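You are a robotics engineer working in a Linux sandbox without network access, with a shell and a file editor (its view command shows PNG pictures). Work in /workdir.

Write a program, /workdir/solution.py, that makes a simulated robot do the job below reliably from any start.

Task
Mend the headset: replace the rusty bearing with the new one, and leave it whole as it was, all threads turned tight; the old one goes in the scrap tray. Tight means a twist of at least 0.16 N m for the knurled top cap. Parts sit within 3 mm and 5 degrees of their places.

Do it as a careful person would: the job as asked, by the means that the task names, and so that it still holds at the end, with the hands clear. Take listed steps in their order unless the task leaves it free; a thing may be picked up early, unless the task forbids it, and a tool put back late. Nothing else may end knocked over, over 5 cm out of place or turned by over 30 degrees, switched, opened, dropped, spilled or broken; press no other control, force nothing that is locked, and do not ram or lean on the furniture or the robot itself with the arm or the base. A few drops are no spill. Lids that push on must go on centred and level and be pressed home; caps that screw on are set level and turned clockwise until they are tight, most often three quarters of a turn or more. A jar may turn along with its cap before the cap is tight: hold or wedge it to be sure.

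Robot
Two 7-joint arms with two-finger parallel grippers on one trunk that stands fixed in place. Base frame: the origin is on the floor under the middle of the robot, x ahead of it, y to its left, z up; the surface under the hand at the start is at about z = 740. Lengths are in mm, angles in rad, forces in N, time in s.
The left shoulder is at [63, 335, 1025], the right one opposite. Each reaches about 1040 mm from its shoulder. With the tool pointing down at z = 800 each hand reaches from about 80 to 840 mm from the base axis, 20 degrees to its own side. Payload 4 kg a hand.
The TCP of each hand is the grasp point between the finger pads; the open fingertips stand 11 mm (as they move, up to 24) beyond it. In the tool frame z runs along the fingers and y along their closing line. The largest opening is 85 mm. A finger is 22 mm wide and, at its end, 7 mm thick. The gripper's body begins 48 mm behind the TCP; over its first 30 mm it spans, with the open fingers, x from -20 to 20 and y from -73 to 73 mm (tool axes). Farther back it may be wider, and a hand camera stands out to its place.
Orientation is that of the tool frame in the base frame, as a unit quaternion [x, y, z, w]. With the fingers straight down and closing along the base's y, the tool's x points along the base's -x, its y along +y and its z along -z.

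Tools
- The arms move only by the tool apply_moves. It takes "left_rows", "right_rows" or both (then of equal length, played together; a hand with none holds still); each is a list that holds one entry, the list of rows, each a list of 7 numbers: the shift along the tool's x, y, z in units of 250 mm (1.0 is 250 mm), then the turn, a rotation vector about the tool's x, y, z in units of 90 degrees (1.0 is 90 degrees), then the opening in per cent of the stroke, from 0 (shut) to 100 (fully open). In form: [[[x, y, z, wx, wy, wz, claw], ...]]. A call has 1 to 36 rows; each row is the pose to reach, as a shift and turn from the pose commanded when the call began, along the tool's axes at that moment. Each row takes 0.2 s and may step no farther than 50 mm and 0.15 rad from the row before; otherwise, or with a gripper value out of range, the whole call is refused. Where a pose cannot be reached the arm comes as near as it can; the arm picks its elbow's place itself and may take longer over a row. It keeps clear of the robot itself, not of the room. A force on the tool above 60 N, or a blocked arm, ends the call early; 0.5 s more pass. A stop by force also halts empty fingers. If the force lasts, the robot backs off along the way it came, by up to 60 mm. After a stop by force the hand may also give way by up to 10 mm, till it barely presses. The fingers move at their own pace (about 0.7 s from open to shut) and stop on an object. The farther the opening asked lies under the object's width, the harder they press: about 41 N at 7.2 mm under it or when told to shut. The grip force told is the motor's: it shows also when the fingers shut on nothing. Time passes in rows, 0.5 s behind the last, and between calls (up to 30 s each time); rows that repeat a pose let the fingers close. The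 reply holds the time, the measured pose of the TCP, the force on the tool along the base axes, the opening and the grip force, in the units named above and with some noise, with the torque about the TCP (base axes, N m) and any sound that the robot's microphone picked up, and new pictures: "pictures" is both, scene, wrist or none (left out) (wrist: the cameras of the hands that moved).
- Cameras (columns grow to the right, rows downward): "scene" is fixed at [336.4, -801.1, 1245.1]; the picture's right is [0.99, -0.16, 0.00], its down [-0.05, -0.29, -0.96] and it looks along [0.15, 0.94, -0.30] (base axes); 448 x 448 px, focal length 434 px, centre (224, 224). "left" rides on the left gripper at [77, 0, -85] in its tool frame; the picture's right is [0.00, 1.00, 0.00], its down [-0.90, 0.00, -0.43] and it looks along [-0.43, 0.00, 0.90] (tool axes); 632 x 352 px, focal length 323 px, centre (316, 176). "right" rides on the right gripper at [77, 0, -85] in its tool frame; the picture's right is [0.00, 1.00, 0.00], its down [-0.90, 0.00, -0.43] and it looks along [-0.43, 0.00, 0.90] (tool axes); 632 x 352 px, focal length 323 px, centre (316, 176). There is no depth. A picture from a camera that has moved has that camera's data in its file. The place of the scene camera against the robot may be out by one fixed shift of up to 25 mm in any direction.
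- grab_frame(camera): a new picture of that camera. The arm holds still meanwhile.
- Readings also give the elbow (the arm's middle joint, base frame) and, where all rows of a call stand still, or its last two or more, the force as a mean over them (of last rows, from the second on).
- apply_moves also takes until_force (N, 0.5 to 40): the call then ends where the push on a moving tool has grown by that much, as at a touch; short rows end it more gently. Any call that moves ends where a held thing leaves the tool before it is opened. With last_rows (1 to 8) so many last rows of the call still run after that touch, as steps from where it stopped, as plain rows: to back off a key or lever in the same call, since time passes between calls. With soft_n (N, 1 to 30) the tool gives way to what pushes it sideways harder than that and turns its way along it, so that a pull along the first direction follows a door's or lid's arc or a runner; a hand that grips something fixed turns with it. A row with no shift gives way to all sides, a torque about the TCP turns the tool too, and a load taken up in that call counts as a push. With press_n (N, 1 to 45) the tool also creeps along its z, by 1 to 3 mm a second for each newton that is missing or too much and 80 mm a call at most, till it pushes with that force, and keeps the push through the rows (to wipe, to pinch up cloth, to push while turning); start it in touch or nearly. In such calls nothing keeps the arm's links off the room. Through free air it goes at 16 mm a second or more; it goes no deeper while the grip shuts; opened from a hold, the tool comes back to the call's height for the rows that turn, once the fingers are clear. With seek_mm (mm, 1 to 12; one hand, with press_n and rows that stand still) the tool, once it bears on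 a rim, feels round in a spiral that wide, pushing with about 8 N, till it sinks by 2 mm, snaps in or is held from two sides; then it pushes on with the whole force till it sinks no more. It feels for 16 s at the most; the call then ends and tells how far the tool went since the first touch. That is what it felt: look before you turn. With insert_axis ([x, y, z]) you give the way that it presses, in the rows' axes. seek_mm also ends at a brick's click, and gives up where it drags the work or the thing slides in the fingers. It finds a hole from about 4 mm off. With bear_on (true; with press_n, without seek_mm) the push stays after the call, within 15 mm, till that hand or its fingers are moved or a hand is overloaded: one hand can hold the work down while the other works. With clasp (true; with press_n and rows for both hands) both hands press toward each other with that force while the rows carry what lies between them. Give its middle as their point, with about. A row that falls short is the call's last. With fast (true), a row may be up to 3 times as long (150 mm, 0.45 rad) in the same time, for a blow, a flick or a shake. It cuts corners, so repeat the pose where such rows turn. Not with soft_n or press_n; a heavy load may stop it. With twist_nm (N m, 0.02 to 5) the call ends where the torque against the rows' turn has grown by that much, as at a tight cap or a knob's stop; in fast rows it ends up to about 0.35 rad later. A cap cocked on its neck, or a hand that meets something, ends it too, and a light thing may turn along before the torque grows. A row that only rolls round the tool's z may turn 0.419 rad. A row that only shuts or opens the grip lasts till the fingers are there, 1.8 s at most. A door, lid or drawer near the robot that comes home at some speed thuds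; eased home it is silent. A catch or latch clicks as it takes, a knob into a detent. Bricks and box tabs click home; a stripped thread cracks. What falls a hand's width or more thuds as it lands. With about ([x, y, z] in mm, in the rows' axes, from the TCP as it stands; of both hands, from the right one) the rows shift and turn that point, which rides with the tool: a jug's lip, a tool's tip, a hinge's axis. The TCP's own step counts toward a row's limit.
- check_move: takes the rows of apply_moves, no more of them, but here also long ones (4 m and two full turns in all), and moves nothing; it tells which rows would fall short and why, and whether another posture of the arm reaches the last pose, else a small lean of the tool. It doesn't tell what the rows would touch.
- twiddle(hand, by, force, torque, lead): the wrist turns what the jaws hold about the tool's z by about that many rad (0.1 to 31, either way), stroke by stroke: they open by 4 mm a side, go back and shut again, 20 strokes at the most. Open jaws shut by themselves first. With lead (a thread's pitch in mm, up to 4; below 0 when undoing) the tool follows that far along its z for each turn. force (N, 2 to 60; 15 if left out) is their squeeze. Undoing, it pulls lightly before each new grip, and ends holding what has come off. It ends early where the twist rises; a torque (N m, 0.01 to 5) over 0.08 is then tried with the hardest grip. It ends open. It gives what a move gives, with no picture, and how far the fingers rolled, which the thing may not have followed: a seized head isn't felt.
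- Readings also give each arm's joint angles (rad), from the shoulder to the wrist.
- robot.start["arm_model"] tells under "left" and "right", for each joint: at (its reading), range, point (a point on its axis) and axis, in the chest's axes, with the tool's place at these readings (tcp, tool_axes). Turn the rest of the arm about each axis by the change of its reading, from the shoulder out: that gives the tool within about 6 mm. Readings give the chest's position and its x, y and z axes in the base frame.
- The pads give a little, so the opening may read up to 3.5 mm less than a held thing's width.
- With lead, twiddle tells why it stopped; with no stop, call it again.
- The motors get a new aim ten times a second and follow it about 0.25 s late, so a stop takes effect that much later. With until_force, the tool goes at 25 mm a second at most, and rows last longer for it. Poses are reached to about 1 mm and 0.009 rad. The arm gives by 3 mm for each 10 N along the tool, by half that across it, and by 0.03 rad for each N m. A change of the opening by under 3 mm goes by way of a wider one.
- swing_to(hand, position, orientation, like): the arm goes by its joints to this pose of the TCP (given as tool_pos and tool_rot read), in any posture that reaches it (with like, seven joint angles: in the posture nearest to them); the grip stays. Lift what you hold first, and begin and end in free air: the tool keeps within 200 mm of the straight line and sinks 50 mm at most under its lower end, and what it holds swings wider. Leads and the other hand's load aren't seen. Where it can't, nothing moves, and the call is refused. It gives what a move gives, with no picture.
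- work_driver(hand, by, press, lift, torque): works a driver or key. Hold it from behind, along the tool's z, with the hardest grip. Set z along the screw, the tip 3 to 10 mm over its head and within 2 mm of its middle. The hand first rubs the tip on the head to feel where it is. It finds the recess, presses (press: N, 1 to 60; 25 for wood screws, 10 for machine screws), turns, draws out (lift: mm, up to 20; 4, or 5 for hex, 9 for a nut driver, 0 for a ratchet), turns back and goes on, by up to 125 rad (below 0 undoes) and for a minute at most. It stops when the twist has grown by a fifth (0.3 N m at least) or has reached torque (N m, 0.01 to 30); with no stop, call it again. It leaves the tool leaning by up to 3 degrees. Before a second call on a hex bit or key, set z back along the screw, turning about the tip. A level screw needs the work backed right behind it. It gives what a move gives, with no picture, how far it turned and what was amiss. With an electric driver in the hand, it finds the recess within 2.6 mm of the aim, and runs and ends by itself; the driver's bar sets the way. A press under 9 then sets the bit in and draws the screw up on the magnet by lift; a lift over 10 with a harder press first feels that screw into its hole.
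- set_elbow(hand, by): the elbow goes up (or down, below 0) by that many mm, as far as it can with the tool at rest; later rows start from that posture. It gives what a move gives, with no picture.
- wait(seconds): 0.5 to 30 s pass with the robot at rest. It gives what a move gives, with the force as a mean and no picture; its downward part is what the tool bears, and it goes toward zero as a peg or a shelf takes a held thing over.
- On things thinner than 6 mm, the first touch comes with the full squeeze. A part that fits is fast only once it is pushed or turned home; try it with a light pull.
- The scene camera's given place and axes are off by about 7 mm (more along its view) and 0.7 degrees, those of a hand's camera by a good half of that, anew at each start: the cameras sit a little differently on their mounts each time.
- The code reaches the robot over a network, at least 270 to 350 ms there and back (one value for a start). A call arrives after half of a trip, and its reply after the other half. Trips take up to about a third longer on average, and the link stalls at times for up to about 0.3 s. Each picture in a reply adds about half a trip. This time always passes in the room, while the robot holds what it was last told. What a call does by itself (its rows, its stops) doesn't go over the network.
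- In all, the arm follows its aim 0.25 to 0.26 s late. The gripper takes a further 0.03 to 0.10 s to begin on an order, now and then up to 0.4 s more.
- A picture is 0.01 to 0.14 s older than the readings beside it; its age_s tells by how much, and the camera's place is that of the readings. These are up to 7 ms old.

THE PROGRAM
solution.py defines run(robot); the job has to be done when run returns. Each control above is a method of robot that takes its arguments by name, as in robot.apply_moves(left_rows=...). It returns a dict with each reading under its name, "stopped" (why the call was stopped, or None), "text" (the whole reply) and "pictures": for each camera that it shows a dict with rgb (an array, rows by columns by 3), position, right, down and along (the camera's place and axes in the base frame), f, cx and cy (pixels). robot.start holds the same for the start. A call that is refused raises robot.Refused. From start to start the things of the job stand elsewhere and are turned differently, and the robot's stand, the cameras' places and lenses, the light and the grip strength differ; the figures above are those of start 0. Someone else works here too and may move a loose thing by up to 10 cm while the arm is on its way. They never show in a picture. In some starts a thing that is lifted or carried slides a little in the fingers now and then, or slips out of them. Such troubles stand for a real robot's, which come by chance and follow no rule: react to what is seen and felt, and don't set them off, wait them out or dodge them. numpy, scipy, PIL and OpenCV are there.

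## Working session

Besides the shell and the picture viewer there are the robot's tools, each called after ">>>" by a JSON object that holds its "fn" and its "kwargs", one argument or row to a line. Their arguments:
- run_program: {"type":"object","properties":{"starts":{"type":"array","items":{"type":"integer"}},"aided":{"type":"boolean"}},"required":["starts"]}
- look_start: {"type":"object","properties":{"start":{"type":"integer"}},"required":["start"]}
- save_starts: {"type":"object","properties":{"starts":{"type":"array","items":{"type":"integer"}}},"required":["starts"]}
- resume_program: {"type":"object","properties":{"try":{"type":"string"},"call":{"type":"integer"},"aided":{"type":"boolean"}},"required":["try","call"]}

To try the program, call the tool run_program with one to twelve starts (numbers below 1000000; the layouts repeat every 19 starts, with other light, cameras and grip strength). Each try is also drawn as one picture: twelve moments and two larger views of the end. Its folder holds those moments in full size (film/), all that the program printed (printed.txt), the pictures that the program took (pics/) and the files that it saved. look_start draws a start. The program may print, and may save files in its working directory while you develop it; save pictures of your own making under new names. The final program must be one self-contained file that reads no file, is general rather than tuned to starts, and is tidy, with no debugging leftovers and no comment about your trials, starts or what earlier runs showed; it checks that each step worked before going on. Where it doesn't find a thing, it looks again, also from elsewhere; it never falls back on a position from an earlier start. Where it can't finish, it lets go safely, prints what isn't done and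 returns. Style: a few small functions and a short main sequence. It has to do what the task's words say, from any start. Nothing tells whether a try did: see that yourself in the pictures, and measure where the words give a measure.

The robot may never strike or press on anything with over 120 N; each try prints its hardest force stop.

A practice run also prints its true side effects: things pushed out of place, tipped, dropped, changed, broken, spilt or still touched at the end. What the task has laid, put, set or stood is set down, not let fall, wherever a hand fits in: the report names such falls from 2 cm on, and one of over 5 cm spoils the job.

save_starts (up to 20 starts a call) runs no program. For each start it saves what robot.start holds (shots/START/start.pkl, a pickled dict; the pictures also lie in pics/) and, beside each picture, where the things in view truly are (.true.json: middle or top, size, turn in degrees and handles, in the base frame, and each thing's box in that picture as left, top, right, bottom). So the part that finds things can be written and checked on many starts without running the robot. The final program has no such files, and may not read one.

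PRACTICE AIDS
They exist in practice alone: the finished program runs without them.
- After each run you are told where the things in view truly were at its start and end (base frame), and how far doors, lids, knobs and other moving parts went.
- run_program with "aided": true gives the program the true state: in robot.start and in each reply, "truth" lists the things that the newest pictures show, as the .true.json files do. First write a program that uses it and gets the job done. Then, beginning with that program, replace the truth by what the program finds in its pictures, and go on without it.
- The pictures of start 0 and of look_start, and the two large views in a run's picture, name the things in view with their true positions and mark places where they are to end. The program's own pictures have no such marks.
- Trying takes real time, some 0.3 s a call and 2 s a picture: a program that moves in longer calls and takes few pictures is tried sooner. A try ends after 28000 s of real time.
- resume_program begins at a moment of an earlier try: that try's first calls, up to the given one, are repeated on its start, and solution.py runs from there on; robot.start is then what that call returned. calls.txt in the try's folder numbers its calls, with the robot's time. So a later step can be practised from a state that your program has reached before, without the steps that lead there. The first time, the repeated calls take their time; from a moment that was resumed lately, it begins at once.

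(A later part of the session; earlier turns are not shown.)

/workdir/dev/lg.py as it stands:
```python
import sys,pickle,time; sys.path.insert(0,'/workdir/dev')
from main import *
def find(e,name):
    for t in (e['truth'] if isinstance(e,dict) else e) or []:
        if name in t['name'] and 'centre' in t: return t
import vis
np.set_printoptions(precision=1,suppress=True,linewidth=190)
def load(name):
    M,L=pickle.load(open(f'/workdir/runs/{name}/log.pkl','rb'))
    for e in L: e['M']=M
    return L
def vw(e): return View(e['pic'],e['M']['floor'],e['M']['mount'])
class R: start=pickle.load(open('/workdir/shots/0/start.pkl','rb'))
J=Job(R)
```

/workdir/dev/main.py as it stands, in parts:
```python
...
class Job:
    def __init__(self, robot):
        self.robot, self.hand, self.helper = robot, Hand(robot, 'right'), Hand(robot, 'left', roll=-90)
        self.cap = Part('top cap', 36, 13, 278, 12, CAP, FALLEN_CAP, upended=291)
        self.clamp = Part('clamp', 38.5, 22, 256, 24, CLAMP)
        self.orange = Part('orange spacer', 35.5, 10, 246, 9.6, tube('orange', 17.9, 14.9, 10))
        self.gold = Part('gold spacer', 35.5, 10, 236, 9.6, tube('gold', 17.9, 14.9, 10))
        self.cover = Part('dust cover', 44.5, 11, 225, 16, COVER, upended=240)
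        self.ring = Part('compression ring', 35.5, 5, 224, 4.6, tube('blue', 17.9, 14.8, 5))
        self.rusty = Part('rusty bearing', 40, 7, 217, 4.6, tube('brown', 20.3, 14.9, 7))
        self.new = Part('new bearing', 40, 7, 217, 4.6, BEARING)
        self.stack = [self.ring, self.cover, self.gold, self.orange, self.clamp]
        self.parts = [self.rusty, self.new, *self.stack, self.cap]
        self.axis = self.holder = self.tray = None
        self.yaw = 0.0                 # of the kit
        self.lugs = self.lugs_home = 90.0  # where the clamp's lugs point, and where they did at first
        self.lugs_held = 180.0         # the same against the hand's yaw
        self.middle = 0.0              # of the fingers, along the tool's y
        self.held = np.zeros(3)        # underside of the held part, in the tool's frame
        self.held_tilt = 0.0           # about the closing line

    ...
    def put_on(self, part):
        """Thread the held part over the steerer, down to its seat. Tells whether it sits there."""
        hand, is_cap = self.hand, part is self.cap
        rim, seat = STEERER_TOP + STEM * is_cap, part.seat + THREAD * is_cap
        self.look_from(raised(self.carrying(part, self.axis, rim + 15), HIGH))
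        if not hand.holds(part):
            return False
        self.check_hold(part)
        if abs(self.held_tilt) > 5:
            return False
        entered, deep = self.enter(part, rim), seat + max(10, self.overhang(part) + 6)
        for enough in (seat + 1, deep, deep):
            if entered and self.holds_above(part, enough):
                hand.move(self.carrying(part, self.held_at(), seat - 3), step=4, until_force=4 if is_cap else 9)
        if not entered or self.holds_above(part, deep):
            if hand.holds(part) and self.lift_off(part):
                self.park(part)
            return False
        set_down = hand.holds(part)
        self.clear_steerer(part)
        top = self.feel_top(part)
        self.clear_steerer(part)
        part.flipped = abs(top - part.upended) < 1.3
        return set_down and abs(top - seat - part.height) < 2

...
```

>>> {"fn": "run_program", "kwargs": {
  "starts": [200,201,202,203,204,206,207,208,209,210,214,224],
  "aided": true
}}

```text
start 200: the program ran to its end; ended at 1184 s after 403 calls; force stops 0; side effects: none; picture: runs/047_start200/film.png
truly, at the start (base frame, mm): new bearing middle [316.0, -120.0, 765.0], turned -90.0 degrees; black dust cover middle [501.0, 11.0, 982.0], turned -90.0 degrees; gold steerer spacer middle [501.0, 11.0, 993.0], turned -90.0 degrees; orange steerer spacer middle [501.0, 11.0, 1003.0], turned -90.0 degrees; teal collar clamp middle [501.0, 17.0, 1019.0], turned -90.0 degrees; knurled top cap middle [501.0, 11.0, 1031.0], turned -90.0 degrees; rusty bearing middle [501.0, 11.0, 972.0], turned -90.0 degrees; scrap tray top [331.0, 350.0, 756.0], turned 90.0 degrees; purple scooter frame middle [501.0, 313.0, 890.0], turned -90.0 degrees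; headset kit board middle [416.0, 180.0, 800.0], turned -90.0 degrees
truly, at the end (base frame, mm): new bearing middle [501.0, 11.0, 972.0], turned -88.0 degrees; black dust cover middle [501.0, 11.0, 982.0], turned -90.0 degrees; gold steerer spacer middle [501.0, 11.0, 993.0], turned -89.0 degrees; orange steerer spacer middle [501.0, 11.0, 1003.0], turned -87.0 degrees; teal collar clamp middle [501.0, 16.0, 1019.0], turned -90.0 degrees; knurled top cap middle [501.0, 11.0, 1031.0], turned -119.0 degrees; rusty bearing middle [325.0, 334.0, 759.0], turned -20.0 degrees; scrap tray top [331.0, 350.0, 756.0], turned 90.0 degrees; purple scooter frame middle [501.0, 313.0, 890.0], turned -90.0 degrees
flipped dust cover at 603.4
flipped top cap at 913.6
t 1184.3 retries: examine(new bearing)=True scrap(rusty bearing)@418 examine(rusty bearing)=True turn_over(dust cover)=None put_on(dust cover)@661 turn_over(dust cover)=None turn_over(top cap)=None examine(top cap)=True pick_up(top cap)@965 examine(top cap)=True

start 201: the program ran to its end; ended at 1033 s after 336 calls; force stops 0; side effects: none; picture: runs/047_start201/film.png
truly, at the start (base frame, mm): new bearing middle [316.0, -170.0, 765.0], turned -90.0 degrees; black dust cover middle [501.0, -40.0, 982.0], turned -90.0 degrees; gold steerer spacer middle [501.0, -40.0, 993.0], turned -90.0 degrees; orange steerer spacer middle [501.0, -40.0, 1003.0], turned -90.0 degrees; teal collar clamp middle [501.0, -33.0, 1019.0], turned -90.0 degrees; knurled top cap middle [501.0, -40.0, 1031.0], turned -90.0 degrees; rusty bearing middle [501.0, -40.0, 972.0], turned -90.0 degrees; scrap tray top [331.0, 300.0, 756.0], turned 90.0 degrees; purple scooter frame middle [501.0, 263.0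, 890.0], turned -90.0 degrees; headset kit board middle [416.0, 130.0, 800.0], turned -90.0 degrees; scrap tray middle [331.0, 300.0, 764.0], turned -90.0 degrees
truly, at the end (base frame, mm): new bearing middle [501.0, -40.0, 972.0], turned -89.0 degrees; black dust cover middle [501.0, -39.0, 982.0], turned -89.0 degrees; gold steerer spacer middle [501.0, -39.0, 993.0], turned -88.0 degrees; orange steerer spacer middle [501.0, -39.0, 1003.0], turned -88.0 degrees; teal collar clamp middle [501.0, -34.0, 1019.0], turned -91.0 degrees; knurled top cap middle [501.0, -40.0, 1031.0], turned -89.0 degrees; rusty bearing middle [327.0, 283.0, 759.0], turned -90.0 degrees; scrap tray top [331.0, 300.0, 756.0], turned 90.0 degrees; purple scooter frame middle [501.0, 263.0, 890.0], turned -90.0 degrees
flipped dust cover at 546.0
t 1032.6 retries: examine(new bearing)=True turn_over(dust cover)=None put_on(dust cover)@601 turn_over(dust cover)=None

start 202: the program ran to its end; ended at 1305 s after 439 calls; force stops 0; side effects: none; picture: runs/047_start202/film.png
truly, at the start (base frame, mm): new bearing middle [466.0, -220.0, 765.0], turned -90.0 degrees; black dust cover middle [651.0, -90.0, 982.0], turned -90.0 degrees; gold steerer spacer middle [651.0, -90.0, 993.0], turned -90.0 degrees; orange steerer spacer middle [651.0, -90.0, 1003.0], turned -90.0 degrees; teal collar clamp middle [651.0, -83.0, 1019.0], turned -90.0 degrees; knurled top cap middle [651.0, -90.0, 1031.0], turned -90.0 degrees; rusty bearing middle [651.0, -90.0, 972.0], turned -90.0 degrees; scrap tray top [481.0, 250.0, 756.0], turned 90.0 degrees
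truly, at the end (base frame, mm): new bearing middle [651.0, -90.0, 972.0], turned -88.0 degrees; black dust cover middle [651.0, -90.0, 982.0], turned -89.0 degrees; gold steerer spacer middle [651.0, -90.0, 993.0], turned -89.0 degrees; orange steerer spacer middle [651.0, -90.0, 1003.0], turned -83.0 degrees; teal collar clamp middle [651.0, -84.0, 1019.0], turned -92.0 degrees; knurled top cap middle [651.0, -90.0, 1031.0], turned -99.0 degrees; rusty bearing middle [471.0, 235.0, 759.0], turned -90.0 degrees; scrap tray top [481.0, 250.0, 756.0], turned 90.0 degrees; purple scooter frame middle [651.0, 213.0, 890.0], turned -90.0 degrees
flipped top cap at 848.2
t 1305.1 retries: examine(new bearing)=True put_on(clamp)@664 examine(clamp)=True pick_up(clamp)@696 examine(clamp)=False examine(clamp)=True square(12.1) square(-21.5) turn_over(top cap)=None put_on(top cap)@892 put_on(top cap)@937 put_on(top cap)@984 put_on(top cap)@1031 turn_over(top cap)=None

start 203: the program ran to its end; ended at 946 s after 313 calls; force stops 0; side effects: none; picture: runs/047_start203/film.png
truly, at the start (base frame, mm): new bearing middle [416.0, -220.0, 765.0], turned -90.0 degrees; black dust cover middle [601.0, -90.0, 982.0], turned -90.0 degrees; gold steerer spacer middle [601.0, -90.0, 993.0], turned -90.0 degrees; orange steerer spacer middle [601.0, -90.0, 1003.0], turned -90.0 degrees; teal collar clamp middle [601.0, -83.0, 1019.0], turned -90.0 degrees; knurled top cap middle [601.0, -90.0, 1031.0], turned -90.0 degrees; rusty bearing middle [601.0, -90.0, 972.0], turned -90.0 degrees; scrap tray top [431.0, 250.0, 756.0], turned 90.0 degrees; purple scooter frame middle [601.0, 213.0, 890.0], turned -90.0 degrees; scrap tray middle [431.0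, 250.0, 764.0], turned -90.0 degrees
truly, at the end (base frame, mm): new bearing middle [602.0, -89.0, 972.0], turned -87.0 degrees; black dust cover middle [602.0, -90.0, 982.0], turned -87.0 degrees; gold steerer spacer middle [602.0, -90.0, 993.0], turned -87.0 degrees; orange steerer spacer middle [602.0, -90.0, 1003.0], turned -87.0 degrees; teal collar clamp middle [602.0, -83.0, 1019.0], turned -90.0 degrees; knurled top cap middle [601.0, -90.0, 1031.0], turned -89.0 degrees; rusty bearing middle [423.0, 236.0, 759.0], turned 64.0 degrees; scrap tray top [431.0, 250.0, 756.0], turned 90.0 degrees; purple scooter frame middle [601.0, 213.0, 890.0], turned -90.0 degrees
t 946.0 retries: examine(new bearing)=True scrap(rusty bearing)@423 examine(rusty bearing)=True

start 204: the program ran to its end; ended at 1644 s after 588 calls; force stops 0; side effects: none; picture: runs/047_start204/film.png
truly, at the start (base frame, mm): new bearing middle [416.0, -170.0, 765.0], turned -90.0 degrees; black dust cover middle [601.0, -40.0, 982.0], turned -90.0 degrees; gold steerer spacer middle [601.0, -40.0, 993.0], turned -90.0 degrees; orange steerer spacer middle [601.0, -40.0, 1003.0], turned -90.0 degrees; teal collar clamp middle [601.0, -33.0, 1019.0], turned -90.0 degrees; knurled top cap middle [601.0, -40.0, 1031.0], turned -90.0 degrees; rusty bearing middle [601.0, -40.0, 972.0], turned -90.0 degrees; scrap tray top [431.0, 300.0, 756.0], turned 90.0 degrees; purple scooter frame middle [601.0, 263.0, 890.0], turned -90.0 degrees
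truly, at the end (base frame, mm): new bearing middle [601.0, -40.0, 972.0], turned -88.0 degrees; black dust cover middle [601.0, -40.0, 982.0], turned -89.0 degrees; gold steerer spacer middle [601.0, -40.0, 993.0], turned -45.0 degrees; orange steerer spacer middle [601.0, -40.0, 1003.0], turned -86.0 degrees; teal collar clamp middle [601.0, -34.0, 1019.0], turned -85.0 degrees; knurled top cap middle [600.0, -32.0, 1041.0], turned -9.0 degrees; rusty bearing middle [424.0, 285.0, 759.0], turned -89.0 degrees; scrap tray top [431.0, 300.0, 756.0], turned 90.0 degrees; purple scooter frame middle [601.0, 263.0, 890.0], turned -90.0 degrees
flipped dust cover at 555.0
flipped top cap at 892.9
Stopped, as the top cap could not be put in its place. Not done: put on the top cap, tighten the top cap
t 1643.5 retries: examine(new bearing)=True turn_over(dust cover)=None put_on(dust cover)@612 turn_over(dust cover)=None turn_over(top cap)=None put_on(top cap)@936 put_on(top cap)@981 put_on(top cap)@1027 put_on(top cap)@1076 put_on(top cap)@1126 put_on(top cap)@1171 put_on(top cap)@1216 put_on(top cap)@1264 put_on(top cap)@1308 put_on(top cap)@1357 put_on(top cap)@1406 put_on(top cap)@1456 put_on(top cap)@1500 put_on(top cap)@1547 put_on(top cap)@1592 put_on(top cap)@1640

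start 206: the program ran to its end; ended at 1059 s after 357 calls; force stops 0; side effects: none; picture: runs/047_start206/film.png
truly, at the start (base frame, mm): new bearing middle [316.0, -120.0, 765.0], turned -90.0 degrees; black dust cover middle [501.0, 10.0, 982.0], turned -90.0 degrees; gold steerer spacer middle [501.0, 10.0, 993.0], turned -90.0 degrees; orange steerer spacer middle [501.0, 10.0, 1003.0], turned -90.0 degrees; teal collar clamp middle [501.0, 17.0, 1019.0], turned -90.0 degrees; knurled top cap middle [501.0, 10.0, 1031.0], turned -90.0 degrees; rusty bearing middle [501.0, 10.0, 972.0], turned -90.0 degrees; scrap tray top [331.0, 350.0, 756.0], turned 90.0 degrees; purple scooter frame middle [501.0, 313.0, 890.0], turned -90.0 degrees
truly, at the end (base frame, mm): new bearing middle [501.0, 10.0, 972.0], turned -89.0 degrees; black dust cover middle [501.0, 10.0, 982.0], turned -90.0 degrees; gold steerer spacer middle [501.0, 10.0, 993.0], turned -90.0 degrees; orange steerer spacer middle [501.0, 11.0, 1003.0], turned -89.0 degrees; teal collar clamp middle [501.0, 16.0, 1019.0], turned -91.0 degrees; knurled top cap middle [501.0, 10.0, 1031.0], turned -88.0 degrees; rusty bearing middle [327.0, 334.0, 759.0], turned -90.0 degrees; scrap tray top [331.0, 350.0, 756.0], turned 90.0 degrees; purple scooter frame middle [501.0, 313.0, 890.0], turned -90.0 degrees
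flipped dust cover at 544.3
t 1058.8 retries: examine(new bearing)=True turn_over(dust cover)=None put_on(dust cover)@603 turn_over(dust cover)=None square(1.6) square(-1.9)

start 207: the program ran to its end; ended at 1089 s after 360 calls; force stops 0; side effects: none; picture: runs/047_start207/film.png
truly, at the start (base frame, mm): new bearing middle [466.0, -220.0, 765.0], turned -90.0 degrees; black dust cover middle [651.0, -90.0, 982.0], turned -90.0 degrees; gold steerer spacer middle [651.0, -90.0, 993.0], turned -90.0 degrees; orange steerer spacer middle [651.0, -90.0, 1003.0], turned -90.0 degrees; teal collar clamp middle [651.0, -83.0, 1019.0], turned -90.0 degrees; knurled top cap middle [651.0, -90.0, 1031.0], turned -90.0 degrees; rusty bearing middle [651.0, -90.0, 972.0], turned -90.0 degrees; scrap tray top [481.0, 250.0, 756.0], turned 90.0 degrees
truly, at the end (base frame, mm): new bearing middle [651.0, -90.0, 972.0], turned -88.0 degrees; black dust cover middle [651.0, -89.0, 982.0], turned -90.0 degrees; gold steerer spacer middle [651.0, -90.0, 993.0], turned -78.0 degrees; orange steerer spacer middle [651.0, -90.0, 1003.0], turned -90.0 degrees; teal collar clamp middle [651.0, -84.0, 1019.0], turned -92.0 degrees; knurled top cap middle [651.0, -90.0, 1031.0], turned -89.0 degrees; rusty bearing middle [473.0, 237.0, 759.0], turned -89.0 degrees; scrap tray top [481.0, 250.0, 756.0], turned 90.0 degrees; purple scooter frame middle [651.0, 213.0, 890.0], turned -90.0 degrees
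flipped dust cover at 585.1
t 1089.1 retries: examine(new bearing)=True turn_over(dust cover)=None put_on(dust cover)@651 turn_over(dust cover)=None

start 208: the program ran to its end; ended at 1041 s after 337 calls; force stops 0; side effects: none; picture: runs/047_start208/film.png
truly, at the start (base frame, mm): new bearing middle [416.0, -220.0, 765.0], turned -90.0 degrees; black dust cover middle [601.0, -90.0, 982.0], turned -90.0 degrees; gold steerer spacer middle [601.0, -90.0, 993.0], turned -90.0 degrees; orange steerer spacer middle [601.0, -90.0, 1003.0], turned -90.0 degrees; teal collar clamp middle [601.0, -83.0, 1019.0], turned -90.0 degrees; knurled top cap middle [601.0, -90.0, 1031.0], turned -90.0 degrees; rusty bearing middle [601.0, -90.0, 972.0], turned -90.0 degrees; scrap tray top [431.0, 250.0, 756.0], turned 90.0 degrees; purple scooter frame middle [601.0, 213.0, 890.0], turned -90.0 degrees; scrap tray middle [431.0, 250.0, 764.0], turned -90.0 degrees
truly, at the end (base frame, mm): new bearing middle [601.0, -89.0, 972.0], turned -89.0 degrees; black dust cover middle [601.0, -89.0, 982.0], turned -78.0 degrees; gold steerer spacer middle [601.0, -90.0, 993.0], turned -89.0 degrees; orange steerer spacer middle [601.0, -89.0, 1003.0], turned -81.0 degrees; teal collar clamp middle [601.0, -83.0, 1019.0], turned -90.0 degrees; knurled top cap middle [601.0, -90.0, 1031.0], turned -92.0 degrees; rusty bearing middle [423.0, 236.0, 759.0], turned -90.0 degrees; scrap tray top [431.0, 250.0, 756.0], turned 90.0 degrees; purple scooter frame middle [601.0, 213.0, 890.0], turned -90.0 degrees
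flipped dust cover at 548.7
t 1041.0 retries: examine(new bearing)=True turn_over(dust cover)=None put_on(dust cover)@617 turn_over(dust cover)=None

start 209: the program ran to its end; ended at 1245 s after 399 calls; force stops 0; side effects: none; picture: runs/047_start209/film.png
truly, at the start (base frame, mm): new bearing middle [416.0, -220.0, 765.0], turned -90.0 degrees; black dust cover middle [601.0, -90.0, 982.0], turned -90.0 degrees; gold steerer spacer middle [601.0, -90.0, 993.0], turned -90.0 degrees; orange steerer spacer middle [601.0, -90.0, 1003.0], turned -90.0 degrees; teal collar clamp middle [601.0, -83.0, 1019.0], turned -90.0 degrees; knurled top cap middle [601.0, -90.0, 1031.0], turned -90.0 degrees; rusty bearing middle [601.0, -90.0, 972.0], turned -90.0 degrees; scrap tray top [431.0, 250.0, 756.0], turned 90.0 degrees; purple scooter frame middle [601.0, 213.0, 890.0], turned -90.0 degrees; scrap tray middle [431.0, 250.0, 764.0], turned -90.0 degrees
truly, at the end (base frame, mm): new bearing middle [601.0, -90.0, 972.0], turned -87.0 degrees; black dust cover middle [601.0, -89.0, 982.0], turned -90.0 degrees; gold steerer spacer middle [601.0, -89.0, 993.0], turned -90.0 degrees; orange steerer spacer middle [601.0, -90.0, 1003.0], turned -89.0 degrees; teal collar clamp middle [601.0, -83.0, 1019.0], turned -90.0 degrees; knurled top cap middle [518.0, -10.0, 763.0], turned -178.0 degrees; rusty bearing middle [423.0, 236.0, 759.0], turned -77.0 degrees; scrap tray top [431.0, 250.0, 756.0], turned 90.0 degrees; purple scooter frame middle [601.0, 213.0, 890.0], turned -90.0 degrees
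flipped dust cover at 555.5
flipped top cap at 952.0
Stopped, as the top cap is not to be seen. Not done: put on the top cap, tighten the top cap
t 1244.4 retries: examine(new bearing)=True take_off(rusty bearing)@411 turn_over(dust cover)=None enter(dust cover)@637 put_on(dust cover)@649 put_on(dust cover)@694 turn_over(dust cover)=None turn_over(top cap)=None examine(top cap)=False examine(top cap)=False examine(top cap)=False examine(top cap)=False examine(top cap)=False examine(top cap)=False examine(top cap)=False examine(top cap)=False pick_up(top cap)@1091 examine(top cap)=False examine(top cap)=False examine(top cap)=False examine(top cap)=False examine(top cap)=False examine(top cap)=False examine(top cap)=False pick_up(top cap)@1168 examine(top cap)=False examine(top cap)=False examine(top cap)=False examine(top cap)=False examine(top cap)=False examine(top cap)=False examine(top cap)=False

start 210: the program ran to its end; ended at 1853 s after 695 calls; force stops 0; side effects: none; picture: runs/047_start210/film.png
truly, at the start (base frame, mm): new bearing middle [366.0, -270.0, 765.0], turned -90.0 degrees; black dust cover middle [551.0, -139.0, 982.0], turned -90.0 degrees; gold steerer spacer middle [551.0, -139.0, 993.0], turned -90.0 degrees; orange steerer spacer middle [551.0, -139.0, 1003.0], turned -90.0 degrees; teal collar clamp middle [551.0, -133.0, 1019.0], turned -90.0 degrees; knurled top cap middle [551.0, -139.0, 1031.0], turned -90.0 degrees; rusty bearing middle [551.0, -139.0, 972.0], turned -90.0 degrees; scrap tray top [381.0, 200.0, 756.0], turned 90.0 degrees; purple scooter frame middle [551.0, 163.0, 890.0], turned -90.0 degrees
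truly, at the end (base frame, mm): new bearing middle [551.0, -139.0, 972.0], turned -88.0 degrees; black dust cover middle [551.0, -139.0, 982.0], turned -86.0 degrees; gold steerer spacer middle [551.0, -139.0, 993.0], turned -79.0 degrees; orange steerer spacer middle [551.0, -139.0, 1003.0], turned -88.0 degrees; teal collar clamp middle [551.0, -134.0, 1019.0], turned -88.0 degrees; knurled top cap middle [552.0, -138.0, 1041.0], turned -9.0 degrees; rusty bearing middle [374.0, 184.0, 759.0], turned -89.0 degrees; scrap tray top [381.0, 200.0, 756.0], turned 90.0 degrees; purple scooter frame middle [551.0, 163.0, 890.0], turned -90.0 degrees
flipped dust cover at 595.3
flipped top cap at 1080.3
Stopped, as the top cap could not be put in its place. Not done: put on the top cap, tighten the top cap
t 1853.1 retries: examine(new bearing)=True take_off(orange spacer)@297 turn_over(dust cover)=None put_on(dust cover)@631 put_on(dust cover)@693 turn_over(dust cover)=None examine(clamp)=False examine(clamp)=True square(1.6) square(1.9) turn_over(top cap)=None put_on(top cap)@1130 put_on(top cap)@1175 put_on(top cap)@1221 put_on(top cap)@1269 put_on(top cap)@1314 put_on(top cap)@1365 put_on(top cap)@1413 put_on(top cap)@1460 put_on(top cap)@1508 put_on(top cap)@1557 put_on(top cap)@1607 put_on(top cap)@1656 put_on(top cap)@1707 put_on(top cap)@1757 put_on(top cap)@1804 put_on(top cap)@1850

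start 214: the program ran to its end; ended at 1548 s after 555 calls; force stops 0; side effects: none; picture: runs/047_start214/film.png
truly, at the start (base frame, mm): new bearing middle [466.0, -270.0, 765.0], turned -90.0 degrees; black dust cover middle [651.0, -139.0, 982.0], turned -90.0 degrees; gold steerer spacer middle [651.0, -139.0, 993.0], turned -90.0 degrees; orange steerer spacer middle [651.0, -139.0, 1003.0], turned -90.0 degrees; teal collar clamp middle [651.0, -133.0, 1019.0], turned -90.0 degrees; knurled top cap middle [651.0, -139.0, 1031.0], turned -90.0 degrees; rusty bearing middle [651.0, -139.0, 972.0], turned -90.0 degrees; scrap tray top [481.0, 200.0, 756.0], turned 90.0 degrees; purple scooter frame middle [651.0, 163.0, 890.0], turned -90.0 degrees; scrap tray middle [481.0, 200.0, 764.0], turned -90.0 degrees
truly, at the end (base frame, mm): new bearing middle [651.0, -140.0, 972.0], turned -87.0 degrees; black dust cover middle [651.0, -139.0, 982.0], turned -80.0 degrees; gold steerer spacer middle [651.0, -140.0, 993.0], turned -87.0 degrees; orange steerer spacer middle [651.0, -139.0, 1003.0], turned -79.0 degrees; teal collar clamp middle [651.0, -133.0, 1019.0], turned -89.0 degrees; knurled top cap middle [653.0, -135.0, 1041.0], turned 170.0 degrees; rusty bearing middle [470.0, 188.0, 759.0], turned -89.0 degrees; scrap tray top [481.0, 200.0, 756.0], turned 90.0 degrees; purple scooter frame middle [651.0, 163.0, 890.0], turned -90.0 degrees
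flipped top cap at 786.5
Stopped, as the top cap could not be put in its place. Not done: put on the top cap, tighten the top cap
t 1548.3 retries: examine(new bearing)=True park(compression ring)@381 examine(compression ring)=True pick_up(compression ring)@417 examine(compression ring)=False examine(compression ring)=True square(-1.8) turn_over(top cap)=None put_on(top cap)@833 put_on(top cap)@881 put_on(top cap)@928 put_on(top cap)@973 put_on(top cap)@1017 put_on(top cap)@1064 put_on(top cap)@1112 put_on(top cap)@1156 put_on(top cap)@1200 put_on(top cap)@1243 put_on(top cap)@1288 put_on(top cap)@1332 put_on(top cap)@1377 put_on(top cap)@1422 put_on(top cap)@1466 examine(top cap)=False pick_up(top cap)@1544

start 224: the program ran to its end; ended at 1490 s after 524 calls; force stops 0; side effects: none; picture: runs/047_start224/film.png
truly, at the start (base frame, mm): new bearing middle [366.0, -320.0, 765.0], turned -90.0 degrees; black dust cover middle [551.0, -189.0, 982.0], turned -90.0 degrees; gold steerer spacer middle [551.0, -189.0, 993.0], turned -90.0 degrees; orange steerer spacer middle [551.0, -189.0, 1003.0], turned -90.0 degrees; teal collar clamp middle [551.0, -183.0, 1019.0], turned -90.0 degrees; knurled top cap middle [551.0, -189.0, 1031.0], turned -90.0 degrees; rusty bearing middle [551.0, -189.0, 972.0], turned -90.0 degrees; scrap tray top [381.0, 150.0, 756.0], turned 90.0 degrees; purple scooter frame middle [551.0, 113.0, 890.0], turned -90.0 degrees; headset kit board middle [466.0, -20.0, 800.0], turned -90.0 degrees; scrap tray middle [381.0, 150.0, 764.0], turned -90.0 degrees
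truly, at the end (base frame, mm): new bearing middle [551.0, -189.0, 972.0], turned -87.0 degrees; black dust cover middle [551.0, -189.0, 982.0], turned -90.0 degrees; gold steerer spacer middle [551.0, -189.0, 993.0], turned -90.0 degrees; orange steerer spacer middle [551.0, -189.0, 1003.0], turned -97.0 degrees; teal collar clamp middle [551.0, -184.0, 1019.0], turned -89.0 degrees; knurled top cap middle [552.0, -188.0, 1041.0], turned -9.0 degrees; rusty bearing middle [372.0, 133.0, 759.0], turned -89.0 degrees; scrap tray top [381.0, 150.0, 756.0], turned 90.0 degrees; purple scooter frame middle [551.0, 113.0, 890.0], turned -90.0 degrees
flipped top cap at 739.6
Stopped, as the top cap could not be put in its place. Not done: put on the top cap, tighten the top cap
t 1489.8 retries: examine(new bearing)=True take_off(gold spacer)@323 examine(orange spacer)=False examine(orange spacer)=True turn_over(top cap)=None put_on(top cap)@784 put_on(top cap)@832 put_on(top cap)@878 put_on(top cap)@925 put_on(top cap)@970 put_on(top cap)@1016 put_on(top cap)@1064 put_on(top cap)@1111 put_on(top cap)@1156 put_on(top cap)@1204 put_on(top cap)@1254 put_on(top cap)@1302 put_on(top cap)@1350 put_on(top cap)@1396 put_on(top cap)@1441 put_on(top cap)@1486
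```

```bash
cd /workdir; for s in 202 204 210 214 224; do echo $s $(grep -A6 "> feel_top(top cap)" runs/047_start$s/trace.txt | grep "< feel_top" | awk '{print $4}' | tr '\n' ' '); done; for s in 209 210 224; do echo == $s; grep -B9 -A3 "< take_off = False" runs/047_start$s/trace.txt | cut -c1-170; done; grep -h "until_f=8" runs/047_*/trace.txt | grep -c TOUCH
```

```text
202 290.78 289.58 289.28 289.58 289.68 289.68 289.68 289.78 289.48 294.28 294.28 292.88 291.58 290.28
204 290.28 289.48 289.58 289.38 289.58 289.58 289.28 289.38 289.58 289.38 289.38 289.38 289.48 289.48 289.48 289.18 289.08 289.48 289.48 289.58 289.58 289.28 289.48 289.48 289.28 289.48 289.38 289.38 289.28 289.68 289.38 289.58
210 290.58 289.58 289.58 289.48 289.58 289.68 289.48 289.68 289.58 289.48 289.38 289.38 289.58 289.28 289.68 289.68 289.58 289.38 289.58 289.58 289.58 289.58 289.48 289.58 289.58 289.58 289.58 289.48 289.58 289.48 289.58 289.78
214 290.48 289.48 289.68 289.68 289.68 289.38 289.78 289.38 289.58 289.28 289.88 289.18 289.48 289.58 289.78 289.28 289.68 289.58 289.48 289.48 289.68 289.38 289.68 289.38 288.68 288.18 289.08 289.58 289.58 289.18 287.68
224 290.18 289.38 289.38 289.48 289.58 289.48 289.28 289.58 289.38 289.38 289.58 289.68 289.58 289.48 289.28 289.38 289.28 289.38 289.48 289.58 289.58 289.38 289.48 289.38 289.58 289.48 289.58 289.48 289.48 289.58 289.38 289.38
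== 209
 < feel_top = 223.88
 > take_off(rusty bearing,223.88)
  > straddle(rusty bearing,219.40)
   #101 t402.3    [599.7, -88.9, 248.7] [-19.9, -0.1] F 0.5  op 54.5 j1 0.19   
   #102 t403.4    [600.3, -89.7, 249.4] [-19.9, 0.0] F 0.5  op 54.5 j1 0.199   
   #103 t404.6   until_f=8 [600.2, -89.8, 241.8] [-19.9, 0.0] F 0.9  op 54.5 j1 0.195   
  #104 t406.1    [600.4, -89.3, 242.2] [-19.9, -0.1] F 1.3  op 40.5 j1 0.192   
  #105 t410.0   until_f=8 [600.3, -88.8, 311.4] [-19.9, -0.1] F 0.8  op 30.2 j1 0.236 row 16 : the held thing left the tool  
  #106 t411.3   until_f=8 [600.2, -89.1, 320.1] [-19.9, -0.1] F 0.8  op 30.2 j1 0.243   
 < take_off = False
 > feel_top(rusty bearing)
  #107 t413.0    [600.5, -89.3, 322.1] [-19.9, 0.3] F 0.3  op 32.7 j1 0.237   PIC30
  #108 t418.5   until_f=5 [600.1, -89.1, 247.2] [-20.0, 0.1] F 0.6  op 32.7 j1 0.192 row 22 : TOUCH  
== 210
  > straddle(orange spacer,246.40)
   #52 t286.1    [552.1, -140.6, 280.8] [-19.8, -0.1] F 0.5  op 50.1 j1 0.035   
   #53 t287.1    [551.9, -140.6, 279.0] [-20.4, 0.3] F 1.3  op 50.1 j1 0.04   
   #54 t288.6   until_f=8 [550.8, -140.9, 268.7] [-19.9, 0.0] F 0.5  op 50.1 j1 0.031   
   #55 t289.9    [551.5, -140.2, 269.7] [-19.8, -0.1] F 1.0  op 50.1 j1 0.033   
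   #56 t291.4    [551.6, -139.4, 268.9] [-20.3, -0.4] F 0.4  op 50.1 j1 0.04   
  #57 t292.9    [551.9, -139.4, 268.9] [-19.8, 0.0] F 0.5  op 35.6 j1 0.035   
  #58 t295.7   until_f=8 [553.0, -140.5, 309.3] [-20.4, 0.1] F 0.7  op 26.0 j1 0.051 row 10 : the held thing left the tool  
  #59 t297.4   until_f=8 [551.9, -139.4, 319.7] [-19.9, 0.1] F 0.4  op 26.0 j1 0.058   
 < take_off = False
 > feel_top(orange spacer)
  #60 t298.7    [551.8, -139.7, 322.4] [-19.9, 0.1] F 0.6  op 33.0 j1 0.059   PIC20
  #61 t302.6   until_f=5 [551.7, -140.6, 279.1] [-19.9, 0.1] F 0.6  op 33.0 j1 0.037 row 14 : TOUCH  
== 224
 > take_off(gold spacer,245.78)
  > straddle(gold spacer,236.40)
   #62 t313.5    [552.0, -190.8, 271.0] [-20.0, 0.4] F 0.5  op 50.2 j1 -0.124   
   #63 t314.6    [550.7, -190.3, 269.9] [-20.1, -0.1] F 1.1  op 50.2 j1 -0.122   
   #64 t316.0   until_f=8 [550.9, -190.0, 258.3] [-20.1, -0.1] F 1.2  op 50.2 j1 -0.122   
   #65 t317.3    [551.1, -190.1, 259.2] [-20.1, -0.2] F 0.6  op 50.2 j1 -0.122   
  #66 t318.7    [551.1, -189.8, 259.3] [-20.1, -0.2] F 0.7  op 35.5 j1 -0.124   
  #67 t322.3   until_f=8 [551.2, -189.9, 316.2] [-20.0, -0.2] F 0.9  op 26.1 j1 -0.099 row 13 : the held thing left the tool  
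  #68 t323.4   until_f=8 [551.4, -189.7, 320.8] [-20.0, -0.2] F 1.1  op 26.1 j1 -0.098   
 < take_off = False
 > feel_top(gold spacer)
  #69 t324.6    [551.7, -191.2, 321.6] [-19.9, 0.4] F 1.3  op 32.7 j1 -0.106   PIC22
  #70 t327.4   until_f=5 [550.9, -190.1, 297.4] [-19.9, 0.0] F 0.9  op 33.3 j1 -0.113 row 8 : TOUCH  
0
```

```bash
cd /workdir; sed -i 's/upended=291/upended=289/; s/part.flipped = abs(top - part.upended) < 1.3/part.flipped = abs(top - part.upended) < 2/' dev/main.py; n=$(grep -n "turn_over(top cap)" runs/047_start209/trace.txt | head -1 | cut -d: -f1); sed -n "$n,+75p" runs/047_start209/trace.txt | cut -c1-170; cat dev/sheet.py
```

```text
 > turn_over(top cap)
  #322 t927.9    [439.5, -19.1, 209.9] [-89.8, -0.2] F 0.9  op 35.5 j1 0.527   
  #323 t931.4    [440.9, -20.2, 209.8] [-90.1, 90.1] F 1.1  op 35.5 j1 -0.742   PIC64
    held [-0.3, 0.0, 20.0] tilt 0.00
  #324 t936.7 L   [440.7, 49.5, 210.9] [-153.2, -89.6] F 1.4  op 54.5 j1 0.206   
  #325 t939.1 L  until_f=6 [441.9, 9.6, 209.3] [-179.9, 26.6] F 0.5  op 54.5 j1 0.183   
  #326 t941.9 L   [441.3, 9.6, 209.7] [-179.9, 11.3] F 2.5  op 35.4 j1 0.185   
  #327 t944.6    [439.8, -19.3, 209.9] [-90.1, 90.2] F 0.4  op 54.1 j1 -0.742   
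  #328 t946.3    [439.5, -80.0, 210.1] [-90.1, 90.2] F 0.6  op 54.1 j1 -0.871   
  #329 t950.2    [450.1, -289.0, 220.3] [-19.8, 0.2] F 0.7  op 54.1 j1 -0.583   
  #330 t952.0  set_e hand=right by=300 [450.4, -288.9, 220.1] [-19.8, -0.1] F 0.7  op 54.1 j1 -0.339   
  #331 t956.3 L   [430.5, -44.5, 55.9] [-179.9, -0.0] F 0.5  op 35.4 j1 1.204   
  #332 t960.1 L  until_f=3 [430.2, -45.0, 23.3] [-179.9, -0.0] F 1.1  op 35.4 j1 1.185 row 15 (left hand): TOUCH  
  #333 t962.5 L   [430.1, -44.9, 22.2] [-179.9, -0.0] F 0.6  op 50.0 j1 1.183   
  #334 t969.2 L   [432.3, 588.0, 454.4] [-249.9, -0.2] F 0.9  op 50.6 j1 -0.154   
 > pick_up(top cap)
  > locate(top cap)
   #335 t972.0    [430.5, -43.6, 72.3] [-19.8, -0.2] F 0.7  op 50.3 j1 0.349   PIC65
   < confirm = False
     pose [430.3, -44.1, 0.0, 0.0, 0.0] flipped False TRUE [511.0, -13.0] z0..23 yaw -178.0 tilt 180
   > examine(top cap,[430.3, -44.1, 0.0, 0.0, 0.0])
    #336 t973.7    [413.1, -91.2, 101.5] [-20.3, 0.1] F 0.6  op 85.5 j1 0.223   PIC66
    #337 t975.6    [447.0, 3.3, 100.4] [-20.0, 0.3] F 0.8  op 85.5 j1 0.417   PIC67
    < triangulate((view,view),silver,where) = (None,0.00)
   < examine = False
     pose None flipped False TRUE [518.0, -10.0] z0..23 yaw -178.0 tilt 180
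   #338 t978.1    [450.6, -89.7, 240.1] [-19.9, 0.1] F 1.2  op 85.5 j1 0.164   PIC68
   < guess = [517.1, -11.0, 0.0, 0.0, 0.0]
   > examine(top cap,[517.1, -11.0, 0.0, 0.0, 0.0])
    #339 t980.5    [457.6, -42.2, 100.8] [-19.9, -0.0] F 0.8  op 85.5 j1 0.314   PIC69
    #340 t982.4    [492.6, 51.8, 100.9] [-19.9, -0.0] F 0.6  op 85.5 j1 0.48   PIC70
    < triangulate((view,view),silver,where) = ([516.5, -10.1, 0.0, 0.0, 0.0],0.39)
   < examine = False
     pose None flipped False TRUE [518.0, -10.0] z0..23 yaw -178.0 tilt 180
   #341 t987.2    [409.9, 90.8, 209.6] [-20.4, -0.1] F 0.6  op 85.5 j1 0.597   PIC71
   < guess = [515.7, -9.9, 0.0, 0.0, 0.0]
   > examine(top cap,[515.7, -9.9, 0.0, 0.0, 0.0])
    #342 t989.8    [456.2, -42.1, 98.9] [-19.8, 0.0] F 0.8  op 85.5 j1 0.321   PIC72
    #343 t991.7    [490.2, 53.4, 99.4] [-19.8, 0.0] F 1.6  op 85.5 j1 0.489   PIC73
    < triangulate((view,view),silver,where) = ([516.3, -10.0, 0.0, 0.0, 0.0],0.37)
   < examine = False
     pose None flipped False TRUE [518.0, -10.0] z0..23 yaw -178.0 tilt 180
   #344 t997.8    [428.6, -258.8, 209.1] [-20.3, 0.0] F 0.7  op 85.5 j1 -0.272   PIC74
   < guess = [516.1, -10.6, 0.0, 0.0, 0.0]
   > examine(top cap,[516.1, -10.6, 0.0, 0.0, 0.0])
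    #345 t1000.7    [456.2, -42.7, 99.9] [-20.3, -0.0] F 0.5  op 85.5 j1 0.316   PIC75
    #346 t1002.6    [491.1, 52.5, 100.6] [-19.8, 0.0] F 0.6  op 85.5 j1 0.489   PIC76
    < triangulate((view,view),silver,where) = ([516.4, -10.2, 0.0, 0.0, 0.0],0.38)
   < examine = False
     pose None flipped False TRUE [518.0, -10.0] z0..23 yaw -178.0 tilt 180
   #347 t1007.3    [450.9, 0.7, 90.9] [-20.2, -25.1] F 0.6  op 85.5 j1 0.843   PIC77
   < guess = [515.8, -10.2, 0.0, 0.0, 0.0]
   > examine(top cap,[515.8, -10.2, 0.0, 0.0, 0.0])
    #348 t1009.7    [457.5, -42.2, 100.3] [-19.9, 0.1] F 1.4  op 85.5 j1 0.323   PIC78
    #349 t1011.6    [491.0, 51.7, 100.4] [-19.9, 0.1] F 0.4  op 85.5 j1 0.487   PIC79
    < triangulate((view,view),silver,where) = ([516.2, -10.4, 0.0, 0.0, 0.0],0.36)
   < examine = False
     pose None flipped False TRUE [518.0, -10.0] z0..23 yaw -178.0 tilt 180
   #350 t1016.5    [449.9, 190.8, 90.7] [-19.9, -25.0] F 1.1  op 85.5 j1 1.035   PIC80
   < guess = [515.3, -9.1, 0.0, 0.0, 0.0]
   > examine(top cap,[515.3, -9.1, 0.0, 0.0, 0.0])
    #351 t1019.2    [456.1, -40.1, 100.9] [-19.9, 0.0] F 0.5  op 85.5 j1 0.335   PIC81
    #352 t1021.1    [489.7, 52.7, 99.4] [-19.9, 0.0] F 1.2  op 85.5 j1 0.496   PIC82
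    < triangulate((view,view),silver,where) = ([516.3, -10.1, 0.0, 0.0, 0.0],0.38)
   < examine = False
     pose None flipped False TRUE [518.0, -10.0] z0..23 yaw -178.0 tilt 180
   #353 t1029.3    [454.7, -88.4, 199.5] [-156.8, -0.1] F 0.4  op 85.5 j1 0.571   
   #354 t1035.0    [609.3, -219.5, 199.9] [-270.0, -0.1] F 0.5  op 85.5 j1 0.457   PIC83
   < guess = [516.4, -9.9, 0.0, 0.0, 0.0]
   > examine(top cap,[516.4, -9.9, 0.0, 0.0, 0.0])
    #355 t1040.3    [585.5, -254.3, 200.3] [-133.6, 0.1] F 1.4  op 85.5 j1 0.096   
    #356 t1046.2    [456.7, -40.4, 99.8] [-20.0, 0.0] F 0.8  op 85.5 j1 0.309   PIC84
    #357 t1048.1    [489.7, 52.3, 99.6] [-20.0, -0.1] F 1.1  op 85.5 j1 0.475   PIC85
    < triangulate((view,view),silver,where) = ([516.4, -10.1, 0.0, 0.0, 0.0],0.39)
   < examine = False
     pose None flipped False TRUE [518.0, -10.0] z0..23 yaw -178.0 tilt 180
import sys,cv2,numpy as np
d=sys.argv[1]; ims=[]
for n in sys.argv[2:]:
    im=cv2.imread(f'/workdir/runs/{d}/pics/{int(n):03d}_right.png'); cv2.putText(im,n,(5,20),0,0.7,(0,255,255),2); ims.append(im)
while len(ims)%2: ims.append(0*ims[0])
cv2.imwrite('/tmp/sheet.png',np.vstack([np.hstack(ims[i:i+2]) for i in range(0,len(ims),2)]))
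```

```bash
cd /workdir; grep -n "upended" dev/main.py; ls runs/047_start209/pics | sed -n 60,100p | tr '\n' ' '; grep "triangulate" runs/047_start209/trace.txt | awk -F, '{print $NF}' | tr '\n' ' '; python3 - <<'EOF'
import sys; sys.path.insert(0,'/workdir/dev')
from lg import *
L=load('047_start209')
ims=[cv2.cvtColor(np.asarray(L[i]['pic']['rgb']),cv2.COLOR_RGB2BGR) for i in (65,68,69,70)]
cv2.imwrite('/tmp/sheet.png',np.vstack([np.hstack(ims[:2]),np.hstack(ims[2:])]))
EOF
```

```text
76:    upended: float = np.inf        # height of its top if put on upside down, where that can be felt
442:        self.cap = Part('top cap', 36, 13, 278, 12, CAP, FALLEN_CAP, upended=289)
446:        self.cover = Part('dust cover', 44.5, 11, 225, 16, COVER, upended=240)
1022:        part.flipped = abs(top - part.upended) < 2
109_right.png 120_right.json 120_right.png 121_right.json 121_right.png 122_right.json 122_right.png 131_right.json 131_right.png 142_right.json 142_right.png 143_right.json 143_right.png 144_right.json 144_right.png 150_right.json 150_right.png 157_right.json 157_right.png 161_right.json 161_right.png 166_right.json 166_right.png 173_right.json 173_right.png 177_right.json 177_right.png 184_right.json 184_right.png 197_right.json 197_right.png 202_right.json 202_right.png 234_right.json 234_right.png 237_right.json 237_right.png 238_right.json 238_right.png 244_right.json 244_right.png 0.65) 0.00) 0.39) 0.37) 0.38) 0.36) 0.38) 0.39) 0.37) 
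```

View /tmp/sheet.png

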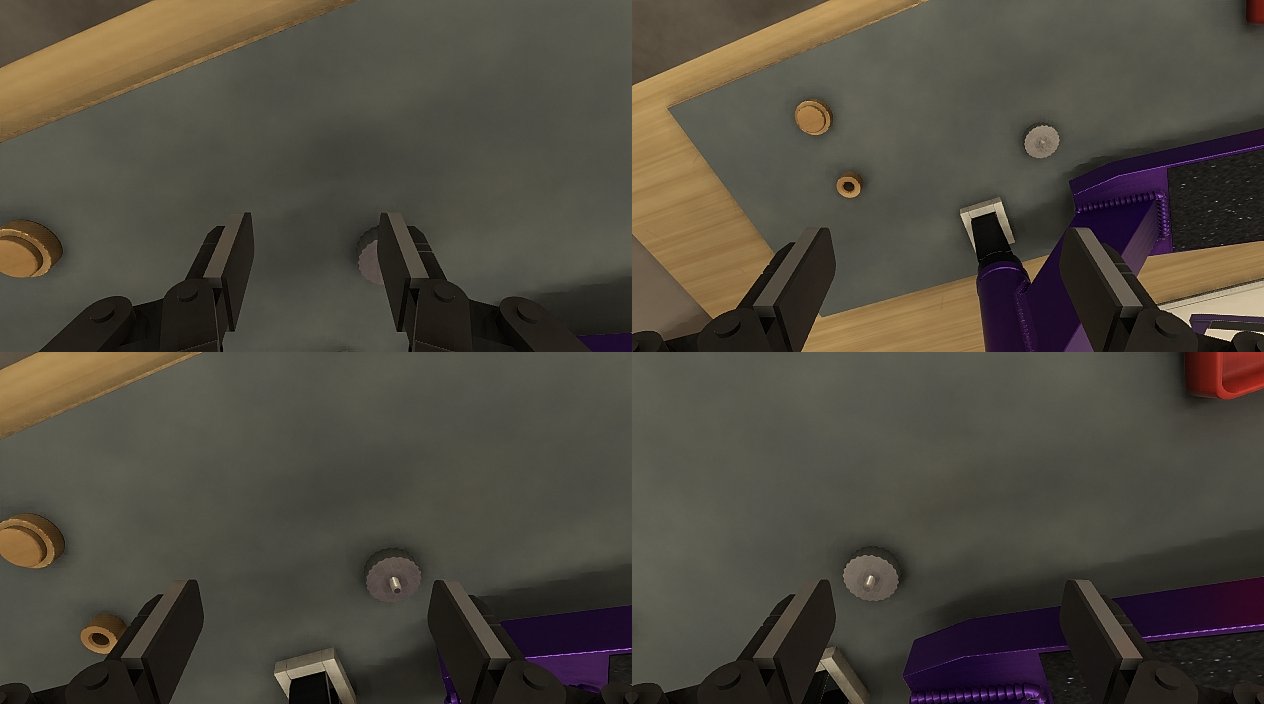

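```bash
cd /workdir; ls -t dev/*.py | head -8; cat dev/collect.py | head -40; echo ----; cat dev/w7.py | head -40; echo ---; cat dev/w8.py | head -40; ls -la dev/*.pkl; ls runs | cut -c1-3 | uniq | tr '\n' ' '
```

```text
dev/main.py
dev/flip.py
dev/w9.py
dev/v10a.py
dev/w8.py
dev/w7.py
dev/w6.py
dev/w5.py
import numpy as np, cv2
from scipy.spatial.transform import Rotation as Rot

def down(yaw=0.0):
    return Rot.from_euler('z', yaw, degrees=True) * Rot.from_quat([0, 1, 0, 0])
def reach(w):
    return np.sqrt(57.15**2 - (w/2 - 5)**2) - 32.8

class Hand:
    def __init__(s, robot, side):
        s.robot, s.side = robot, side
        s.read(robot.start); s.gap = 85.0
        s.aim, s.aim_rot = s.pos, s.rot
    def read(s, r):
        s.r = r
        s.pos = np.array(r[s.side+'_tool_pos'], float)
        s.rot = Rot.from_quat(r[s.side+'_tool_rot'])
        s.force = np.array(r[s.side+'_ft_force'], float)
        s.opening = r[s.side+'_opening']
        s.stopped = r['stopped']
    def resync(s, r):
        s.read(r); s.aim, s.aim_rot = s.pos, s.rot
    def move(s, *points, rot=None, gap=None, step=45, hold=0, **kw):
        rot = s.aim_rot if rot is None else rot
        s.gap = s.gap if gap is None else gap
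        path = [s.aim]
        for p in points or [s.aim]:
            n = max(1, int(np.ceil(np.linalg.norm(p - path[-1]) / step)))
            path += list(np.linspace(path[-1], p, n + 1)[1:])
        turn = (s.aim_rot.inv() * rot).as_rotvec()
        need = int(np.ceil(np.linalg.norm(turn) / 0.14))
        path = path[1:] + [path[-1]] * max(0, need - len(path) + 1)
        rows = [[*s.aim_rot.inv().apply(p - s.aim) / 250, *(turn * (k + 1) / len(path) / (np.pi / 2)), s.gap / 0.85] for k, p in enumerate(path)]
        rows += [rows[-1]] * hold
        kw.setdefault('pictures', 'none')
        s.read(s.robot.apply_moves(**{s.side+'_rows': [np.array(rows).tolist()]}, **kw))
        goal = path[-1]
        s.err = s.pos - goal
        if s.stopped or np.linalg.norm(s.err) > 5:
            s.aim, s.aim_rot = s.pos, s.rot
----
from lg import *
import glob,os
out=[]
for d in sorted(glob.glob('/workdir/runs/04[06]_*')):
    name=os.path.basename(d); L=load(name)
    for i,e in enumerate(L):
        c=' '.join(e['ctx'])
        last=e['ctx'][-1] if e['ctx'] else ''
        if last.startswith('examine') or ('top cap' in last and last.startswith(('locate','set_down','put_on','turn_over'))) or (last.startswith('locate') and name.startswith('046') and name[9:] in ('167','219','243','233') and ('clamp' in last or 'orange' in last)):
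            if name.startswith('040') and 'new bearing' in last: continue
            if name[9:] in ('243','211') and e['t']>740: continue
            e['run'],e['i']=name,i; out.append(e)
pickle.dump(out,open('set46.pkl','wb')); print(len(out))
---
from lg import *
S=pickle.load(open('set46.pkl','rb')); tiles=[]
KEY={'top cap': 'top cap', 'clamp': 'clamp', 'orange spacer': 'orange', 'gold spacer': 'gold', 'dust cover': 'dust', 'compression ring': 'compression', 'rusty bearing': 'rusty', 'new bearing': 'new bearing'}
seen={}
for k,e in enumerate(S):
    last=e['ctx'][-1]; part=last.split('(')[1].split(',')[0].strip(')'); t=find(e,KEY[part])
    if not t or not last.startswith(('examine','set_down')): continue
    if (part=='top cap' and t['tilt']>10) or 50<t['tilt']<130 or (part=='dust cover'):
        key=(e['run'],part,last[:3],round(t['tilt']/20)); seen[key]=seen.get(key,0)+1
        if seen[key]>(1 if part=='dust cover' else 2): continue
        v=vw(e); px=v.project(vec(*t['centre'])-(0,0,752)); im=cv2.getRectSubPix(v.rgb[...,::-1].astype(np.uint8),(130,130),tuple(map(float,px))); im=cv2.resize(im,(180,180))
        cv2.putText(im,f"{k} {e['run'][9:]} t{t['tilt']:.0f}",(2,12),0,0.45,(0,255,255),1); tiles.append(im)
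while len(tiles)%8: tiles.append(0*tiles[0])
cv2.imwrite('/tmp/sheet.png',np.vstack([np.hstack(tiles[i:i+8]) for i in range(0,len(tiles),8)]))
-rw-r--r-- 1 agent agent      1037 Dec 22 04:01 dev/capset.pkl
-rw-r--r-- 1 agent agent       362 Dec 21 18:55 dev/mounts.pkl
-rw-r--r-- 1 agent agent 277152674 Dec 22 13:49 dev/set46.pkl
002 003 004 005 006 007 008 009 010 011 012 013 014 015 016 017 018 019 020 021 022 023 024 025 026 027 028 029 030 031 032 033 034 035 036 037 038 039 040 041 046 047 
```

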